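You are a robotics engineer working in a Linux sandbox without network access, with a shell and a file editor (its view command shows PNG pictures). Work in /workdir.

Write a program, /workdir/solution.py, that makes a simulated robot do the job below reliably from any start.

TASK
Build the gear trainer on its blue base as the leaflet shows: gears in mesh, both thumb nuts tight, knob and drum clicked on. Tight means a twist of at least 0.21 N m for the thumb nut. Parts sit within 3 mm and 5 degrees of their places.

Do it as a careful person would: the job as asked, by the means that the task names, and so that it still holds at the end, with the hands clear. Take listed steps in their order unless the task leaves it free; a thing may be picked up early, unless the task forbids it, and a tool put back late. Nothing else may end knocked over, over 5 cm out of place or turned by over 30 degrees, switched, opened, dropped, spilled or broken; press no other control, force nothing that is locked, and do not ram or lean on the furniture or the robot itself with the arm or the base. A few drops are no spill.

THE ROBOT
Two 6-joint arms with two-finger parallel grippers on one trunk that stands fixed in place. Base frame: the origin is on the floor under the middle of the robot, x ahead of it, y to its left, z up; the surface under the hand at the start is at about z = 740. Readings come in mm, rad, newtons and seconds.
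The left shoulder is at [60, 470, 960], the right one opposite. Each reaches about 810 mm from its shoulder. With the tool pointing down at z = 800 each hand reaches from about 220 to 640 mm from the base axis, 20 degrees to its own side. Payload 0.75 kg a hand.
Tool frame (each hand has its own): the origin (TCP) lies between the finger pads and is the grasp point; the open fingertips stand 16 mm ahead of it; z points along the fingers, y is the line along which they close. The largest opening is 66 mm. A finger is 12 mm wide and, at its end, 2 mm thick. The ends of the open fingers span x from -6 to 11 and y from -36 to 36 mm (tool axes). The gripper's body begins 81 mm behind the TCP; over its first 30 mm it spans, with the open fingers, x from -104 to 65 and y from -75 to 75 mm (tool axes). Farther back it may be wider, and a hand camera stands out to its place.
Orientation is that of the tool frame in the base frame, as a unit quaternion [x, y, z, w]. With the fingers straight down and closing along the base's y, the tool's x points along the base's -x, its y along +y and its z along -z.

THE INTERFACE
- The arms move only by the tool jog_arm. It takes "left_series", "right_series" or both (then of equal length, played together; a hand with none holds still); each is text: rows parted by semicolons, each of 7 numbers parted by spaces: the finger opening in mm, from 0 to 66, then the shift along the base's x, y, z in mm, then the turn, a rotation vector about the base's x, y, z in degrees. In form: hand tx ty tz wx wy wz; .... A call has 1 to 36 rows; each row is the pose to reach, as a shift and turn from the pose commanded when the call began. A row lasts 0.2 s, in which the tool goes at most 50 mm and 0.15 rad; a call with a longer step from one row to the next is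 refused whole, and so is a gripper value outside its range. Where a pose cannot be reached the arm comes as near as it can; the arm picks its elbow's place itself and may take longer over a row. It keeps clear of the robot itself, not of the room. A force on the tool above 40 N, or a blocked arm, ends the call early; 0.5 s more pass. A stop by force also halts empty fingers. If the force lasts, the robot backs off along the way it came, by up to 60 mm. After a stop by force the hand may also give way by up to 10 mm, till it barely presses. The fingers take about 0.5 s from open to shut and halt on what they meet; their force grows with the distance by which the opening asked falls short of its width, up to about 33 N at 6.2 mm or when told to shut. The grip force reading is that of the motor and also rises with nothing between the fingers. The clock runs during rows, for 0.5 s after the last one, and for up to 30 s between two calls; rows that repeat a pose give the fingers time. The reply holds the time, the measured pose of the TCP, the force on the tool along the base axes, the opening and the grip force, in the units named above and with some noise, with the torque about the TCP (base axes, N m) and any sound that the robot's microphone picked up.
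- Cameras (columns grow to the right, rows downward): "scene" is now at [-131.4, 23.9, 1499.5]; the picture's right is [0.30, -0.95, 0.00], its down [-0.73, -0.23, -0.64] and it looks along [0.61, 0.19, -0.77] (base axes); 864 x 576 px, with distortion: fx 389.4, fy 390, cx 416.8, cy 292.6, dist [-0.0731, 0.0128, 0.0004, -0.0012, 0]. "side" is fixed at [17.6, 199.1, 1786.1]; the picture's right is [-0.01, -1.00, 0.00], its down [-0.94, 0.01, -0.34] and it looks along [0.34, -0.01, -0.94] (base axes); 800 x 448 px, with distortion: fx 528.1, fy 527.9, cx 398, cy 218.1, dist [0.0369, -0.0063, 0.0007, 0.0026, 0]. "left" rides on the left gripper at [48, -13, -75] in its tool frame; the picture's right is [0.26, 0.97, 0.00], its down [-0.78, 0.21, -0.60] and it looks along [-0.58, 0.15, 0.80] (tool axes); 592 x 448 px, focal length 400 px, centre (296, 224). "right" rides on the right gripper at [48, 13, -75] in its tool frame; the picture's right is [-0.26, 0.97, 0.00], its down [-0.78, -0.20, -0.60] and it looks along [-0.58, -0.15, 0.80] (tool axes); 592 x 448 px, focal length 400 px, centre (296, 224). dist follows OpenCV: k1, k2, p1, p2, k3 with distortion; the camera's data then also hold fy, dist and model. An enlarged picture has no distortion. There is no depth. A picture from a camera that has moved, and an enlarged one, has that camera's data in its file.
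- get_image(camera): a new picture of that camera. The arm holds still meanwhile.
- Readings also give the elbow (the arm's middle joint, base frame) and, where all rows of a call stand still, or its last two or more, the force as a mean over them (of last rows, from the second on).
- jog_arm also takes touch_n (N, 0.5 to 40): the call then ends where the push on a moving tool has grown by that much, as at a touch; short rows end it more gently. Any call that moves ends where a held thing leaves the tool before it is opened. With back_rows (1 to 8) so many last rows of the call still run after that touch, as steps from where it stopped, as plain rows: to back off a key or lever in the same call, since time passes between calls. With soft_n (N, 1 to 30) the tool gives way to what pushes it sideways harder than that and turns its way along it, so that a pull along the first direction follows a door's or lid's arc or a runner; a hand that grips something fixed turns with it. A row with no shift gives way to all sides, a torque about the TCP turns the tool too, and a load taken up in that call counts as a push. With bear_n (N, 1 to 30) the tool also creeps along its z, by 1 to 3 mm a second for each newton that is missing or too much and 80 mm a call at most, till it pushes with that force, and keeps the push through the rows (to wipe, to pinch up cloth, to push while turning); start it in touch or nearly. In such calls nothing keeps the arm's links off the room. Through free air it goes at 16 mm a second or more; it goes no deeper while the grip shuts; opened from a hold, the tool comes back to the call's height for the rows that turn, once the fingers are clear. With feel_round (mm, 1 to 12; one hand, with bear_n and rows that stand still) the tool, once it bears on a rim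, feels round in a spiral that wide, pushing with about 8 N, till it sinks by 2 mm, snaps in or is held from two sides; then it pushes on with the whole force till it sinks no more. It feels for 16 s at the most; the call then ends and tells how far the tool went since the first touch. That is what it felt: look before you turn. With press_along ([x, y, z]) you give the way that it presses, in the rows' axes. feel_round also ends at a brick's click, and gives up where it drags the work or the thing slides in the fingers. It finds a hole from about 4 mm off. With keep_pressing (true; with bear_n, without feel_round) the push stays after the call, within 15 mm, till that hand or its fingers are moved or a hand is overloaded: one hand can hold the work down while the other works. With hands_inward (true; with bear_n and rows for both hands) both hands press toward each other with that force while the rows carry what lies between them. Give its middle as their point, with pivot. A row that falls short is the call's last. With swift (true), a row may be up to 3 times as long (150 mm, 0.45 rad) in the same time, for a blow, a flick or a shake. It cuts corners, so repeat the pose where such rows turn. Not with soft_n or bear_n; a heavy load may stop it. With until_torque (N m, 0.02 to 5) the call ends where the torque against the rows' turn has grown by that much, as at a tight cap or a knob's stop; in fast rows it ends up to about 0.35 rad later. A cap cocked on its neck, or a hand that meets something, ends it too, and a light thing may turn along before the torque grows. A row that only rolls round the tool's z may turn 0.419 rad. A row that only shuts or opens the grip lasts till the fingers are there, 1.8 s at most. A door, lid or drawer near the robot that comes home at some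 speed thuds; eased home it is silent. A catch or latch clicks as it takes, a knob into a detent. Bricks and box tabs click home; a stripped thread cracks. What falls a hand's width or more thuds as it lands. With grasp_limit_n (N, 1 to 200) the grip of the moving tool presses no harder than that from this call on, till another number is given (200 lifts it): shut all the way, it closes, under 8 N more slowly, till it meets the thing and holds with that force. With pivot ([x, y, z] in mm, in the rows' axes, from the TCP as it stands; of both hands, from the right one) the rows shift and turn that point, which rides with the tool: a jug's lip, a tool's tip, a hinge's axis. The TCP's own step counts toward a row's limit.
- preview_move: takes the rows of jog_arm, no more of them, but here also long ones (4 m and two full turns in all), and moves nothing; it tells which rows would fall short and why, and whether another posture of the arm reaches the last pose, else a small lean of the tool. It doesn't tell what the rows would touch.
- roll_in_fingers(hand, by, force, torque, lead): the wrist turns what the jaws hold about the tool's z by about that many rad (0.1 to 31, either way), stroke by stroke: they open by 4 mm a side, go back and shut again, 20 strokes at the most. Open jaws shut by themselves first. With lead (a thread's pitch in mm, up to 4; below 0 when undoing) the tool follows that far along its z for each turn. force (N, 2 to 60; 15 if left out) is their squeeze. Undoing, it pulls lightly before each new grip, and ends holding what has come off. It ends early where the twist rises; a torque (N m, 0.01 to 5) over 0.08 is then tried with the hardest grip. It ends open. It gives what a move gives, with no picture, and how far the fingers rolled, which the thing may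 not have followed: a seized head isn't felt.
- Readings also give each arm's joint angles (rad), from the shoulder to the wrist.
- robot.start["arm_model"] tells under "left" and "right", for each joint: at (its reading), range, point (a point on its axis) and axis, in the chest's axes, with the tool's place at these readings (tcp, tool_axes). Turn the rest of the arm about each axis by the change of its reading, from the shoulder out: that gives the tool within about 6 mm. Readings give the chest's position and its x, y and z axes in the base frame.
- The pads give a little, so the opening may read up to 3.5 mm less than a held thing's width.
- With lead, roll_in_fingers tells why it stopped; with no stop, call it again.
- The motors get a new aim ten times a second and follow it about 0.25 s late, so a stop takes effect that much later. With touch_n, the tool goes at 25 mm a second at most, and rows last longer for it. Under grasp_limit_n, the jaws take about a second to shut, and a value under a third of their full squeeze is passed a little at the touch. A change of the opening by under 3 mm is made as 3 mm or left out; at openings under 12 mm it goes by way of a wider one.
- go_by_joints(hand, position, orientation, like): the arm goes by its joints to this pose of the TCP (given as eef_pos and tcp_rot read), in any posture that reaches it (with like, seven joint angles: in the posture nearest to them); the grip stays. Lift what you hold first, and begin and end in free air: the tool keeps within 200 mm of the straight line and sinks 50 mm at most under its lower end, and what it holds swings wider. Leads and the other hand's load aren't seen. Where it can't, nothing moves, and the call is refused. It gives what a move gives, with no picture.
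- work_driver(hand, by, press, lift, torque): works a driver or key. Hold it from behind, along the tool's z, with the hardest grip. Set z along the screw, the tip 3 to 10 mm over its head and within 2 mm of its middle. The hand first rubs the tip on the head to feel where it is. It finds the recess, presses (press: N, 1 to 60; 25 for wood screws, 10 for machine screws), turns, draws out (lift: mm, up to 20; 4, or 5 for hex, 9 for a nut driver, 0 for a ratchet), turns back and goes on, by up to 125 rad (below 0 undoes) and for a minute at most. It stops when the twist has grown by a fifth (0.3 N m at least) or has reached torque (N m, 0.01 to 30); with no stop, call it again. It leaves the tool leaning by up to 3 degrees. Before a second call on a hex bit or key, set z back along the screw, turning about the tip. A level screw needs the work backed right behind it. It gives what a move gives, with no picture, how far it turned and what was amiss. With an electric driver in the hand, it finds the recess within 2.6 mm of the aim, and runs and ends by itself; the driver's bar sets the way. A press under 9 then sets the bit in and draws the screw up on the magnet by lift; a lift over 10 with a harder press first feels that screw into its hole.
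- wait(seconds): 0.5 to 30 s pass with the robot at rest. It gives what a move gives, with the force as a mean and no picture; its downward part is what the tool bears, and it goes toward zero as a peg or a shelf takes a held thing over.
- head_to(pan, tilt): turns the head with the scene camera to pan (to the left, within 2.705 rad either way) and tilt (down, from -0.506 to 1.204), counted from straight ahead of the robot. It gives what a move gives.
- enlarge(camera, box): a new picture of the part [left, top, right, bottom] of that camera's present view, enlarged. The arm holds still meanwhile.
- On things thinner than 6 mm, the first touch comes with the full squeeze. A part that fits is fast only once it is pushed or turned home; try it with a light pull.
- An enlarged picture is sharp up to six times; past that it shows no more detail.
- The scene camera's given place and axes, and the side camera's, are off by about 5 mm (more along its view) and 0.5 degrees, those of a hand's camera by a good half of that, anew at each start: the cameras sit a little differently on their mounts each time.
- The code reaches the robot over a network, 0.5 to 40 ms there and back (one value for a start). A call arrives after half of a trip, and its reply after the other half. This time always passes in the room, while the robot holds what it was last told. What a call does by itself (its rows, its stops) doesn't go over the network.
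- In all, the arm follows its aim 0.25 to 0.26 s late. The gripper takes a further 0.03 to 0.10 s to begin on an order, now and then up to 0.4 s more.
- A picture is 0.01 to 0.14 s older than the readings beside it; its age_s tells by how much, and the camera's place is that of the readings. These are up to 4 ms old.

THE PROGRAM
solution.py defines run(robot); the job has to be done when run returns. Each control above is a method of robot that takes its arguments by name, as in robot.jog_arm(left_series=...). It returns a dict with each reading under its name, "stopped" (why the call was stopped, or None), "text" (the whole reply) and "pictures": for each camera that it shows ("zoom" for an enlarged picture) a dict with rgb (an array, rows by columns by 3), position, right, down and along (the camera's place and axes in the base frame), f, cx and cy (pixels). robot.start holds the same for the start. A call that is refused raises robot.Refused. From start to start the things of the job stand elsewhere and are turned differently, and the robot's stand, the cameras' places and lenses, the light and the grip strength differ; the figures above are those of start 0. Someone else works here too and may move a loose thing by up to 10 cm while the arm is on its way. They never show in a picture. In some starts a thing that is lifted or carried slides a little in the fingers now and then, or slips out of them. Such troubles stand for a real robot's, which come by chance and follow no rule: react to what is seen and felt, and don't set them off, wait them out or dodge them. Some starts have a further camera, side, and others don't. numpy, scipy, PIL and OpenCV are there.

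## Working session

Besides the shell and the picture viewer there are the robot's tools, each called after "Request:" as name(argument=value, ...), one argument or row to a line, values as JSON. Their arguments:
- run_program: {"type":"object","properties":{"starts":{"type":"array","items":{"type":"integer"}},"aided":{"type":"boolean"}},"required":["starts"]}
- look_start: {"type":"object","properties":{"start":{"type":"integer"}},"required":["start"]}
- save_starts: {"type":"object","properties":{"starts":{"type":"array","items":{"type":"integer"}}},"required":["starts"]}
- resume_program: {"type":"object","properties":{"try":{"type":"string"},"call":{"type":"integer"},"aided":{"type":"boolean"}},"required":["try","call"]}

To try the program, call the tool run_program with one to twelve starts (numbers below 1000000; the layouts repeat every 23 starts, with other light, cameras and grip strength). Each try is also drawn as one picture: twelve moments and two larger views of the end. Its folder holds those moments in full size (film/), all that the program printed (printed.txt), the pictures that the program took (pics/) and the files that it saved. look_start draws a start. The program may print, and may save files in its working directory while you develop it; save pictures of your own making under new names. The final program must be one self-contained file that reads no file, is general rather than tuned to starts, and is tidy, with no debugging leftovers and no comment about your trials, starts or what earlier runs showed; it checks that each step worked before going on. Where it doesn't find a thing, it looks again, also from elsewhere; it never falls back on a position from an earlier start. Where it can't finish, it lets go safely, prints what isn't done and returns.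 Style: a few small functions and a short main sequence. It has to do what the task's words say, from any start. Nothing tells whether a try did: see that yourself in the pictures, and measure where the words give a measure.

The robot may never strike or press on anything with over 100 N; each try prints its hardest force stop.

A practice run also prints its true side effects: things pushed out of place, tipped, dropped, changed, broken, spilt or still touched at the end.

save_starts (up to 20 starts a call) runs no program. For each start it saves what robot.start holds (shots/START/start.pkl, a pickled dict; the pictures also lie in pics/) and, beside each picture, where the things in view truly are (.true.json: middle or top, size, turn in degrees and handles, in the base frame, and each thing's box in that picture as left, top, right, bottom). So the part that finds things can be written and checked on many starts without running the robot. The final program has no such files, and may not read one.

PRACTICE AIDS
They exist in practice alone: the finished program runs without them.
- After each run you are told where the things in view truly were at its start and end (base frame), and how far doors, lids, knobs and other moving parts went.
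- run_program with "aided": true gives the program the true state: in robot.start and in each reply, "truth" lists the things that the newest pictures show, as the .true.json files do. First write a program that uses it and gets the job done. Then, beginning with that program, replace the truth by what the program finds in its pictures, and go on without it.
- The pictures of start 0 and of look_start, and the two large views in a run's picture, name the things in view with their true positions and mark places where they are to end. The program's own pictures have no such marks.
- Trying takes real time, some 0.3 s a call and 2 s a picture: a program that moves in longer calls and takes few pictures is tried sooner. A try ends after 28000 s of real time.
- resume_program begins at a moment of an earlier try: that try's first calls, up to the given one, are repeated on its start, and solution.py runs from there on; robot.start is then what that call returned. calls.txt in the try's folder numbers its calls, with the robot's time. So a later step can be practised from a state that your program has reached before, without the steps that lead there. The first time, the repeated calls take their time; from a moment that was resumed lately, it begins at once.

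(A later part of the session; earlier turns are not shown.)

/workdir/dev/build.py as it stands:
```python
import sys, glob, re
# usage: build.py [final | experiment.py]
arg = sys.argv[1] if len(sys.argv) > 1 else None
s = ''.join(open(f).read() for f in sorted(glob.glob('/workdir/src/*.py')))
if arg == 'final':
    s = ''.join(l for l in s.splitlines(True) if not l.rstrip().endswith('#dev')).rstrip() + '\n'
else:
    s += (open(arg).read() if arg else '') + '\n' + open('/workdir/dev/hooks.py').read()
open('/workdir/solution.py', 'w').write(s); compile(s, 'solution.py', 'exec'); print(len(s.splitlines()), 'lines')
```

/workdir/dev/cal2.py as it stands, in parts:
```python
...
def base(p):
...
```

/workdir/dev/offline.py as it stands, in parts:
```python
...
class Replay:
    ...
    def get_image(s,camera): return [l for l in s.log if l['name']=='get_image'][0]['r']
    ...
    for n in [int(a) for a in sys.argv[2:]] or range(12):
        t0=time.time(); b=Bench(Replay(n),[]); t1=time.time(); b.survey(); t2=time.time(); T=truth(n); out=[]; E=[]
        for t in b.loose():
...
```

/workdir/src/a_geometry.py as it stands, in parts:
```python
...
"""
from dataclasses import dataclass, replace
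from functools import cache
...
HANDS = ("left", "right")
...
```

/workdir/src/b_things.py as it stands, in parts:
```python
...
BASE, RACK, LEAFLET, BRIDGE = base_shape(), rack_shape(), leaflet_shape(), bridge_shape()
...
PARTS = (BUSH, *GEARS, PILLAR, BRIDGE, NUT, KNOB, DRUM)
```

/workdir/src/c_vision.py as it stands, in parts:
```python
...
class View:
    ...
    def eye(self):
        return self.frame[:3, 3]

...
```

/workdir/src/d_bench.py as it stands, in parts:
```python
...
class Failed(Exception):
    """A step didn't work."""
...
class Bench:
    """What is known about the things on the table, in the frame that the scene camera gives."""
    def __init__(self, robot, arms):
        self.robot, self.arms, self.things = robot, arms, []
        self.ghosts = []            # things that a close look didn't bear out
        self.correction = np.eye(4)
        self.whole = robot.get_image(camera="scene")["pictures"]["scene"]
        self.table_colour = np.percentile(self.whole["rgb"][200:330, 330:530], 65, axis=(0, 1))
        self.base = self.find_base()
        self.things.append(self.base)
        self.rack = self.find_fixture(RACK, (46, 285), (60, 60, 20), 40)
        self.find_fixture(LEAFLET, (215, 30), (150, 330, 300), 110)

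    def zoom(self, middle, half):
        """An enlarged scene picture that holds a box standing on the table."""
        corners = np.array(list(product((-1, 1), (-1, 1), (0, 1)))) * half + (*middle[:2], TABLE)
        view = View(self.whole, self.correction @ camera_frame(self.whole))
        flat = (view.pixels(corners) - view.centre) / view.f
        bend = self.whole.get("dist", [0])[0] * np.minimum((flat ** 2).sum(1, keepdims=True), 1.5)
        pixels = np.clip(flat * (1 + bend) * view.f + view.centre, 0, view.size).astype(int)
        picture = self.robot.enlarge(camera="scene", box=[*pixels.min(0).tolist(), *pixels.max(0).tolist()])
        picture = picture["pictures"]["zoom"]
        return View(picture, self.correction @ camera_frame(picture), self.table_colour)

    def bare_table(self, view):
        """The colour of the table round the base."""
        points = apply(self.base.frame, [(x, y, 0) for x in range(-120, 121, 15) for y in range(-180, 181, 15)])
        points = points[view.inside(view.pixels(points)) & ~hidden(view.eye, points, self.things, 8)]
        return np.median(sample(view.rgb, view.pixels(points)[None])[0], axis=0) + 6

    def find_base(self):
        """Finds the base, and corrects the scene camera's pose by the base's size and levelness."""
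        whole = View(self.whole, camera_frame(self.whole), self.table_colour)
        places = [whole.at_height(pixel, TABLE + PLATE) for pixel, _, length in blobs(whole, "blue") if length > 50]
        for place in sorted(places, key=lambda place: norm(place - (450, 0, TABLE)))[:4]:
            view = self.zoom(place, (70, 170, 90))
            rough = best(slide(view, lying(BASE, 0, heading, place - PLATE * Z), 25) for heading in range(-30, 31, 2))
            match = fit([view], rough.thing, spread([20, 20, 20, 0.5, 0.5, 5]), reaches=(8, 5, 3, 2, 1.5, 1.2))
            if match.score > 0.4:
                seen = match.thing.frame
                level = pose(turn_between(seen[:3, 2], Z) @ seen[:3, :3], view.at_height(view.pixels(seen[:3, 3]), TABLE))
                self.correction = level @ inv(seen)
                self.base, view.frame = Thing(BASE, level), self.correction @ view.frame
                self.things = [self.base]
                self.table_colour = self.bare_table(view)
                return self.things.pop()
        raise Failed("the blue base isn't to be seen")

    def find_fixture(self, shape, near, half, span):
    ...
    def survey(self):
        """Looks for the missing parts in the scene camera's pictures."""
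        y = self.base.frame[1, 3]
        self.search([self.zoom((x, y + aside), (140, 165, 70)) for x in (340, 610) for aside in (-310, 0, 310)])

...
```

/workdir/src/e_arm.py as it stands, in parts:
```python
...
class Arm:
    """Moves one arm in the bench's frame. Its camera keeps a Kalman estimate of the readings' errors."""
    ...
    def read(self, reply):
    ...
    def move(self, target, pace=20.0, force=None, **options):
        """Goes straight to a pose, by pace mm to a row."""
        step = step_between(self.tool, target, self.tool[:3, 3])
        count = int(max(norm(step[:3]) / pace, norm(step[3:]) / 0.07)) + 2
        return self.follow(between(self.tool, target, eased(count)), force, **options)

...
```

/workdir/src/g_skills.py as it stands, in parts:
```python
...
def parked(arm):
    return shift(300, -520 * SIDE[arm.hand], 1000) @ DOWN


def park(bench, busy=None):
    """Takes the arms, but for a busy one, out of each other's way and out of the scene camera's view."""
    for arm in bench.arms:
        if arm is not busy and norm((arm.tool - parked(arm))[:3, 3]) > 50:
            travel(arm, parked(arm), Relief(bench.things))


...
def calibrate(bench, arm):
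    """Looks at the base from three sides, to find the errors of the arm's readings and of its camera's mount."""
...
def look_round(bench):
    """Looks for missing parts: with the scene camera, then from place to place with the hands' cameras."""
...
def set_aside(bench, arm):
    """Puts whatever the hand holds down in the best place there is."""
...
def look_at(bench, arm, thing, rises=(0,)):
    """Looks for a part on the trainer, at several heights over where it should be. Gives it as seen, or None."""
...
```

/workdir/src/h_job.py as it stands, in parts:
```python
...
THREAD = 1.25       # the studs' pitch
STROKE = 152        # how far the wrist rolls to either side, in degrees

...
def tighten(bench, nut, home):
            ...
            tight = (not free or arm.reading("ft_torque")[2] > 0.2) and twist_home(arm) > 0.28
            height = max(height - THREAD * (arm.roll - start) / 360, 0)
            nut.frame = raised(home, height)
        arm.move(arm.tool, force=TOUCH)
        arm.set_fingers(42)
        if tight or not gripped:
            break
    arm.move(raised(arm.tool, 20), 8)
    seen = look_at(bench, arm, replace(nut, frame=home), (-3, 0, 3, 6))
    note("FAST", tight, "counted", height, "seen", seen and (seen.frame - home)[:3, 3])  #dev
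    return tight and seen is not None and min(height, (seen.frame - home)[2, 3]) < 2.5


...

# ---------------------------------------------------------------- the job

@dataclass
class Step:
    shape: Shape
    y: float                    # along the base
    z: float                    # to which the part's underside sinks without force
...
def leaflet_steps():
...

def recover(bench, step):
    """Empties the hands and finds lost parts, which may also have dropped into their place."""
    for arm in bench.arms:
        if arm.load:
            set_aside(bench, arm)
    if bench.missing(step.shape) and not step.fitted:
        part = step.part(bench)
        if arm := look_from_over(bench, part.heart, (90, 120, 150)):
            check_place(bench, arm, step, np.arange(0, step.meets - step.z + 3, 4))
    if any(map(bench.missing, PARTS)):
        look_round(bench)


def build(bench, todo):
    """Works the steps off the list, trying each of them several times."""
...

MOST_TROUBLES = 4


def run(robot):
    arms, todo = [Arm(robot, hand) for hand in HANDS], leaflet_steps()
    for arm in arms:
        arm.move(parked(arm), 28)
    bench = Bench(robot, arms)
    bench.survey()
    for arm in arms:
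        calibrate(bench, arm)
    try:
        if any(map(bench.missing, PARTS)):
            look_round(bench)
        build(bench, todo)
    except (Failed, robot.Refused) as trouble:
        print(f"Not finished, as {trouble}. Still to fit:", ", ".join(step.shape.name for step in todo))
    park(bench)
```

```bash
cd /workdir && python - <<'E'
p='src/h_job.py'; s=open(p).read()
s=s.replace("STROKE = 152 ","STROKE = 155 ")
s=s.replace("seen = look_at(bench, arm, replace(nut, frame=home), (-3, 0, 3, 6))","seen = look_at(bench, arm, nut, (-3, 0, 3))")
s=s.replace('''MOST_TROUBLES = 4


''','')
s=s.replace('''# ---------------------------------------------------------------- the job

''','''# ---------------------------------------------------------------- the job

MOST_TROUBLES = 6       # in one step


''')
a=s.index('def run(robot)')
s=s[:a]+'''def get_ready(bench):
    """Clears the view, finds the base and the parts, and calibrates both arms against the base."""
    for arm in bench.arms:
        arm.move(parked(arm), 28)
    bench.find_fixtures()
    bench.survey()
    for arm in bench.arms:
        calibrate(bench, arm)
    if any(map(bench.missing, PARTS)):
        look_round(bench)


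def withdraw(bench):
    """Puts down whatever is still held, and takes the hands clear."""
    for _ in range(3):
        with suppress(Failed, bench.robot.Refused):
            empty_hands(bench)
            return park(bench)


def run(robot):
    bench, todo = Bench(robot, [Arm(robot, hand) for hand in HANDS]), leaflet_steps()
    try:
        get_ready(bench)
        build(bench, todo)
    except (Failed, robot.Refused) as trouble:
        print(f"Not finished, as {trouble}. Still to do:", ", ".join(step.shape.name for step in todo))
    withdraw(bench)
    bench.zoom(bench.base.heart, (70, 150, 110))  #dev
'''
s=s.replace('''def recover(bench, step):
    """Empties the hands and finds lost parts, which may also have dropped into their place."""
    for arm in bench.arms:
        if arm.load:
            set_aside(bench, arm)
''','''def empty_hands(bench):
    for arm in bench.arms:
        if arm.load:
            set_aside(bench, arm)


def recover(bench, step):
    """Empties the hands and finds lost parts, which may also have dropped into their place."""
    empty_hands(bench)
''')
open(p,'w').write(s)
p='src/a_geometry.py'; s=open(p).read()
s=s.replace("from dataclasses import","from contextlib import suppress\nfrom dataclasses import")
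open(p,'w').write(s)
p='src/d_bench.py'; s=open(p).read()
a=s.index("        self.correction = np.eye(4)"); b=s.index("    def zoom(self")
s=s[:a]+'''        self.correction = np.eye(4)
        self.whole = self.table_colour = self.base = self.rack = None

    def find_fixtures(self):
        """Finds the base, turning the head if need be, and then the rack and the leaflet beside it."""
        for pan in (0.0, 0.5, -0.5, None):
            self.whole = self.robot.get_image(camera="scene")["pictures"]["scene"]
            self.table_colour = np.percentile(self.whole["rgb"][200:330, 330:530], 65, axis=(0, 1))
            if self.find_base():
                break
            if pan is None:
                raise Failed("the blue base isn't to be seen")
            self.robot.head_to(pan=pan, tilt=0.85)
        self.rack = self.find_fixture(RACK, (46, 285), (60, 60, 20), 40)
        self.find_fixture(LEAFLET, (215, 30), (150, 330, 300), 110)

'''+s[b:]
s=s.replace('''                self.things = [self.base]
                self.table_colour = self.bare_table(view)
                return self.things.pop()
        raise Failed("the blue base isn't to be seen")
''','''                self.things.append(self.base)
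                self.table_colour = self.bare_table(view)
                break
        return self.base
''')
open(p,'w').write(s)
s=open('dev/offline.py').read()
s=s.replace("b=Bench(Replay(n),[]); t1","b=Bench(Replay(n),[]); b.find_fixtures(); t1")
open('dev/offline.py','w').write(s)
E
python dev/offline.py d 0 4 && python dev/build.py
```

```text
0 0.8s 3.5s found 16 missing [] offset [ 5.6 -2.1  0.2] min score 0.62
4 0.7s 9.1s found 16 missing [] offset [10.5 -4.7  0.5] min score 0.45
     white gear [627.5 170.9 772.3] [ 1.  -0.5 -0.2] 35 36 0.45
1716 lines
```

Request:
run_program(
  starts=[0,1,2,4,5,7],
)

```text
start 0: the program ran to its end; ended at 1327 s after 668 calls; force stops 0; side effects: none; picture: runs/019_start0/film.png
truly, at the start (base frame, mm): brass bush middle [346.0, 116.0, 748.0], turned -64.0 degrees; brass bush middle [357.0, 585.0, 748.0], turned 105.0 degrees; brass bush middle [256.0, 364.0, 748.0], turned -83.0 degrees; brass bush middle [583.0, 382.0, 748.0], turned 131.0 degrees; brass bush middle [362.0, 168.0, 748.0], turned 103.0 degrees; brass bush middle [713.0, 482.0, 748.0], turned -30.0 degrees; red gear shaft middle [290.0, 456.0, 782.0], turned -151.0 degrees; white gear shaft middle [336.0, 300.0, 776.0], turned 109.0 degrees; green gear shaft middle [473.0, 373.0, 782.0], turned -105.0 degrees; bearing bridge middle [578.0, 159.0, 745.0], turned -98.0 degrees; spacer pillar middle [484.0, -102.0, 762.0], turned -17.0 degrees; spacer pillar middle [424.0, -59.0, 762.0], turned 155.0 degrees; thumb nut middle [285.0, -9.0, 747.0], turned -87.0 degrees; thumb nut middle [575.0, -24.0, 747.0], turned -147.0 degrees; hand knob middle [300.0, -184.0, 748.0], turned 111.0 degrees; output drum middle [431.0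, -128.0, 748.0], turned 168.0 degrees
truly, at the end (base frame, mm): brass bush middle [447.0, 208.0, 757.0], turned -48.0 degrees; brass bush middle [447.0, 160.0, 811.0], turned 39.0 degrees; brass bush middle [447.0, 208.0, 811.0], turned -86.0 degrees; brass bush middle [447.0, 160.0, 757.0], turned 99.0 degrees; brass bush middle [447.0, 112.0, 757.0], turned 103.0 degrees; brass bush middle [447.0, 112.0, 811.0], turned -76.0 degrees; red gear shaft middle [447.0, 208.0, 792.0], turned -179.0 degrees; white gear shaft middle [447.0, 160.0, 786.0], turned 107.0 degrees; green gear shaft middle [447.0, 112.0, 792.0], turned -137.0 degrees; bearing bridge middle [447.0, 160.0, 806.0], turned 90.0 degrees; spacer pillar middle [447.0, 56.0, 780.0], turned -24.0 degrees; spacer pillar middle [447.0, 264.0, 780.0], turned 35.0 degrees; thumb nut middle [447.0, 264.0, 818.0], turned -43.0 degrees; thumb nut middle [447.0, 56.0, 818.0], turned -137.0 degrees; hand knob middle [447.0, 208.0, 831.0], turned 48.0 degrees; output drum middle [447.0, 112.0, 831.0], turned 58.0 degrees

start 1: the program ran to its end; ended at 840 s after 514 calls; force stops 0; side effects: gt bush is still touched; picture: runs/019_start1/film.png
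truly, at the start (base frame, mm): brass bush middle [239.0, 271.0, 748.0], turned -106.0 degrees; brass bush middle [401.0, 433.0, 748.0], turned -141.0 degrees; brass bush middle [569.0, 236.0, 748.0], turned 49.0 degrees; brass bush middle [604.0, 365.0, 748.0], turned -137.0 degrees; brass bush middle [358.0, 253.0, 748.0], turned 134.0 degrees; brass bush middle [283.0, 417.0, 748.0], turned -121.0 degrees; red gear shaft middle [315.0, 160.0, 756.0], turned -49.0 degrees; white gear shaft middle [314.0, 336.0, 776.0], turned 71.0 degrees; green gear shaft middle [573.0, 140.0, 782.0], turned 31.0 degrees; bearing bridge middle [259.0, 18.0, 745.0], turned 98.0 degrees; spacer pillar middle [608.0, 17.0, 762.0], turned -61.0 degrees; spacer pillar middle [371.0, -353.0, 762.0], turned -176.0 degrees; thumb nut middle [253.0, -292.0, 747.0], turned -144.0 degrees; thumb nut middle [539.0, 34.0, 747.0], turned 7.0 degrees; hand knob middle [436.0, -265.0, 748.0], turned -120.0 degrees; output drum middle [652.0, -110.0, 748.0], turned 38.0 degrees
truly, at the end (base frame, mm): brass bush middle [310.0, -177.0, 913.0], turned 104.0 degrees; brass bush middle [447.0, 108.0, 757.0], turned -177.0 degrees; brass bush middle [447.0, 12.0, 757.0], turned 27.0 degrees; brass bush middle [447.0, 60.0, 757.0], turned -168.0 degrees; brass bush middle [447.0, 60.0, 811.0], turned 170.0 degrees; brass bush middle [446.0, 108.0, 811.0], turned -86.0 degrees; red gear shaft middle [447.0, 108.0, 792.0], turned -88.0 degrees; white gear shaft middle [447.0, 60.0, 786.0], turned 1.0 degrees; green gear shaft middle [447.0, 11.0, 792.0], turned 16.0 degrees; bearing bridge middle [447.0, 60.0, 806.0], turned 90.0 degrees; spacer pillar middle [446.0, 164.0, 780.0], turned -142.0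 degrees; spacer pillar middle [447.0, -44.0, 780.0], turned 139.0 degrees; thumb nut middle [253.0, -292.0, 747.0], turned -144.0 degrees; thumb nut middle [539.0, 34.0, 747.0], turned 7.0 degrees; hand knob middle [436.0, -265.0, 748.0], turned -120.0 degrees; output drum middle [652.0, -110.0, 748.0], turned 38.0 degrees
Trying again: the red gear isn't where it was
Trying again: the bush slipped out of the fingers
Trying again: the fingers missed the bush
Trying again: the bush slipped out of the fingers
Trying again: the left hand can't get to its place
Trying again: the left hand can't get to its place
Trying again: the left hand can't get to its place
Trying again: the left hand can't get to its place
Not finished, as the left hand can't get to its place. Still to do: bush, thumb nut, thumb nut, knob, drum

start 2: the program ran to its end; ended at 1433 s after 702 calls; force stops 1, the hardest at 49 N; side effects: none; picture: runs/019_start2/film.png
truly, at the start (base frame, mm): brass bush middle [416.0, 200.0, 748.0], turned -61.0 degrees; brass bush middle [257.0, 416.0, 748.0], turned 90.0 degrees; brass bush middle [484.0, 241.0, 748.0], turned 59.0 degrees; brass bush middle [286.0, 270.0, 748.0], turned 35.0 degrees; brass bush middle [540.0, 44.0, 748.0], turned 55.0 degrees; brass bush middle [358.0, -38.0, 748.0], turned -80.0 degrees; red gear shaft middle [683.0, 296.0, 782.0], turned -129.0 degrees; white gear shaft middle [585.0, 180.0, 776.0], turned 15.0 degrees; green gear shaft middle [491.0, 439.0, 782.0], turned -29.0 degrees; bearing bridge middle [296.0, 116.0, 745.0], turned -64.0 degrees; spacer pillar middle [556.0, -68.0, 762.0], turned 38.0 degrees; spacer pillar middle [506.0, -55.0, 762.0], turned -77.0 degrees; thumb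 nut middle [300.0, -265.0, 747.0], turned 47.0 degrees; thumb nut middle [463.0, -103.0, 747.0], turned -4.0 degrees; hand knob middle [297.0, -104.0, 748.0], turned 37.0 degrees; output drum middle [450.0, -242.0, 748.0], turned 8.0 degrees
truly, at the end (base frame, mm): brass bush middle [447.0, 108.0, 757.0], turned -35.0 degrees; brass bush middle [447.0, 108.0, 811.0], turned -6.0 degrees; brass bush middle [447.0, 60.0, 757.0], turned 44.0 degrees; brass bush middle [447.0, 60.0, 811.0], turned 153.0 degrees; brass bush middle [447.0, 12.0, 811.0], turned 70.0 degrees; brass bush middle [447.0, 12.0, 757.0], turned -71.0 degrees; red gear shaft middle [447.0, 108.0, 792.0], turned -148.0 degrees; white gear shaft middle [447.0, 60.0, 786.0], turned 1.0 degrees; green gear shaft middle [447.0, 12.0, 792.0], turned -92.0 degrees; bearing bridge middle [447.0, 60.0, 806.0], turned -90.0 degrees; spacer pillar middle [447.0, -44.0, 780.0], turned 42.0 degrees; spacer pillar middle [447.0, 164.0, 780.0], turned -22.0 degrees; thumb nut middle [447.0, 164.0, 818.0], turned 97.0 degrees; thumb nut middle [447.0, -44.0, 818.0], turned -18.0 degrees; hand knob middle [447.0, 108.0, 831.0], turned 62.0 degrees; output drum middle [447.0, 12.0, 831.0], turned -23.0 degrees

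start 4: the program ran to its end; ended at 1522 s after 740 calls; force stops 0; side effects: none; picture: runs/019_start4/film.png
truly, at the start (base frame, mm): brass bush middle [357.0, -13.0, 748.0], turned -100.0 degrees; brass bush middle [376.0, 121.0, 748.0], turned 128.0 degrees; brass bush middle [535.0, -51.0, 748.0], turned -79.0 degrees; brass bush middle [261.0, 256.0, 748.0], turned -17.0 degrees; brass bush middle [528.0, -187.0, 748.0], turned -116.0 degrees; brass bush middle [352.0, -98.0, 748.0], turned 131.0 degrees; red gear shaft middle [536.0, 4.0, 756.0], turned -37.0 degrees; white gear shaft middle [616.0, 176.0, 772.0], turned -143.0 degrees; green gear shaft middle [446.0, 234.0, 770.0], turned -146.0 degrees; bearing bridge middle [253.0, -9.0, 745.0], turned 77.0 degrees; spacer pillar middle [363.0, -168.0, 762.0], turned -8.0 degrees; spacer pillar middle [541.0, -533.0, 762.0], turned 147.0 degrees; thumb nut middle [368.0, -347.0, 747.0], turned 55.0 degrees; thumb nut middle [359.0, -287.0, 747.0], turned -55.0 degrees; hand knob middle [595.0, -278.0, 748.0], turned 81.0 degrees; output drum middle [599.0, -194.0, 748.0], turned 115.0 degrees
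truly, at the end (base frame, mm): brass bush middle [447.0, -92.0, 757.0], turned -110.0 degrees; brass bush middle [447.0, -140.0, 811.0], turned 35.0 degrees; brass bush middle [447.0, -188.0, 811.0], turned 118.0 degrees; brass bush middle [447.0, -92.0, 811.0], turned 118.0 degrees; brass bush middle [447.0, -188.0, 757.0], turned -108.0 degrees; brass bush middle [447.0, -140.0, 757.0], turned 142.0 degrees; red gear shaft middle [447.0, -92.0, 792.0], turned 122.0 degrees; white gear shaft middle [447.0, -140.0, 786.0], turned 179.0 degrees; green gear shaft middle [447.0, -188.0, 792.0], turned -16.0 degrees; bearing bridge middle [448.0, -140.0, 806.0], turned 90.0 degrees; spacer pillar middle [447.0, -244.0, 780.0], turned -22.0 degrees; spacer pillar middle [447.0, -36.0, 780.0], turned -154.0 degrees; thumb nut middle [447.0, -244.0, 818.0], turned 74.0 degrees; thumb nut middle [447.0, -36.0, 818.0], turned -111.0 degrees; hand knob middle [447.0, -92.0, 831.0], turned 105.0 degrees; output drum middle [447.0, -188.0, 831.0], turned 125.0 degrees
Trying again: the white gear doesn't go in
Trying again: the red gear slipped out of the fingers
Trying again: the bush slipped out of the fingers
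Trying again: the knob isn't where it was

start 5: the program ran to its end; ended at 1720 s after 902 calls; force stops 3, the hardest at 44 N; side effects: none; picture: runs/019_start5/film.png
truly, at the start (base frame, mm): brass bush middle [384.0, 199.0, 748.0], turned -17.0 degrees; brass bush middle [604.0, 167.0, 748.0], turned 60.0 degrees; brass bush middle [440.0, 222.0, 748.0], turned -38.0 degrees; brass bush middle [314.0, 235.0, 748.0], turned -53.0 degrees; brass bush middle [650.0, 405.0, 748.0], turned 109.0 degrees; brass bush middle [337.0, -157.0, 748.0], turned 12.0 degrees; red gear shaft middle [557.0, 101.0, 782.0], turned -49.0 degrees; white gear shaft middle [434.0, 32.0, 776.0], turned 65.0 degrees; green gear shaft middle [494.0, 393.0, 782.0], turned -42.0 degrees; bearing bridge middle [352.0, 11.0, 745.0], turned -89.0 degrees; spacer pillar middle [407.0, -244.0, 762.0], turned 37.0 degrees; spacer pillar middle [438.0, -355.0, 762.0], turned -64.0 degrees; thumb nut middle [416.0, -111.0, 747.0], turned 94.0 degrees; thumb nut middle [486.0, -252.0, 747.0], turned 98.0 degrees; hand knob middle [592.0, -276.0, 748.0], turned 157.0 degrees; output drum middle [640.0, -148.0, 748.0], turned -25.0 degrees
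truly, at the end (base frame, mm): brass bush middle [497.0, 58.0, 811.0], turned -75.0 degrees; brass bush middle [497.0, 10.0, 811.0], turned 45.0 degrees; brass bush middle [497.0, 58.0, 757.0], turned -59.0 degrees; brass bush middle [497.0, -38.0, 811.0], turned 150.0 degrees; brass bush middle [497.0, 10.0, 757.0], turned 68.0 degrees; brass bush middle [497.0, -38.0, 757.0], turned 41.0 degrees; red gear shaft middle [497.0, 58.0, 792.0], turned -52.0 degrees; white gear shaft middle [497.0, 10.0, 786.0], turned 66.0 degrees; green gear shaft middle [497.0, -38.0, 792.0], turned 123.0 degrees; bearing bridge middle [497.0, 10.0, 806.0], turned -90.0 degrees; spacer pillar middle [497.0, -94.0, 780.0], turned 77.0 degrees; spacer pillar middle [497.0, 114.0, 780.0], turned 3.0 degrees; thumb nut middle [497.0, 114.0, 818.0], turned 174.0 degrees; thumb nut middle [497.0, -94.0, 818.0], turned 115.0 degrees; hand knob middle [497.0, 58.0, 831.0], turned -72.0 degrees; output drum middle [497.0, -38.0, 831.0], turned 11.0 degrees
Trying again: the thumb nut isn't fast

start 7: the program ran to its end; ended at 1539 s after 765 calls; force stops 0; side effects: none; picture: runs/019_start7/film.png
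truly, at the start (base frame, mm): brass bush middle [474.0, 187.0, 748.0], turned 130.0 degrees; brass bush middle [335.0, 289.0, 748.0], turned -106.0 degrees; brass bush middle [643.0, 113.0, 748.0], turned 129.0 degrees; brass bush middle [452.0, 411.0, 748.0], turned 57.0 degrees; brass bush middle [710.0, 336.0, 748.0], turned 174.0 degrees; brass bush middle [332.0, 379.0, 748.0], turned 29.0 degrees; red gear shaft middle [577.0, 95.0, 782.0], turned -50.0 degrees; white gear shaft middle [378.0, 161.0, 776.0], turned 65.0 degrees; green gear shaft middle [457.0, 269.0, 782.0], turned 93.0 degrees; bearing bridge middle [339.0, -22.0, 745.0], turned -121.0 degrees; spacer pillar middle [633.0, 21.0, 762.0], turned -173.0 degrees; spacer pillar middle [408.0, -409.0, 762.0], turned 154.0 degrees; thumb nut middle [421.0, -330.0, 747.0], turned -20.0 degrees; thumb nut middle [473.0, -315.0, 747.0], turned -17.0 degrees; hand knob middle [623.0, -145.0, 748.0], turned -31.0 degrees; output drum middle [561.0, -321.0, 748.0], turned 23.0 degrees
truly, at the end (base frame, mm): brass bush middle [497.0, 10.0, 757.0], turned 84.0 degrees; brass bush middle [497.0, 10.0, 811.0], turned 84.0 degrees; brass bush middle [497.0, -38.0, 811.0], turned 162.0 degrees; brass bush middle [497.0, 58.0, 757.0], turned 116.0 degrees; brass bush middle [497.0, 57.0, 811.0], turned 172.0 degrees; brass bush middle [497.0, -38.0, 757.0], turned -162.0 degrees; red gear shaft middle [497.0, 58.0, 792.0], turned -58.0 degrees; white gear shaft middle [497.0, 10.0, 786.0], turned -93.0 degrees; green gear shaft middle [497.0, -38.0, 792.0], turned -69.0 degrees; bearing bridge middle [497.0, 10.0, 806.0], turned -90.0 degrees; spacer pillar middle [497.0, -94.0, 780.0], turned 27.0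 degrees; spacer pillar middle [497.0, 113.0, 780.0], turned -131.0 degrees; thumb nut middle [497.0, 114.0, 818.0], turned -148.0 degrees; thumb nut middle [497.0, -94.0, 818.0], turned -20.0 degrees; hand knob middle [497.0, 58.0, 831.0], turned -72.0 degrees; output drum middle [497.0, -38.0, 831.0], turned 46.0 degrees
```

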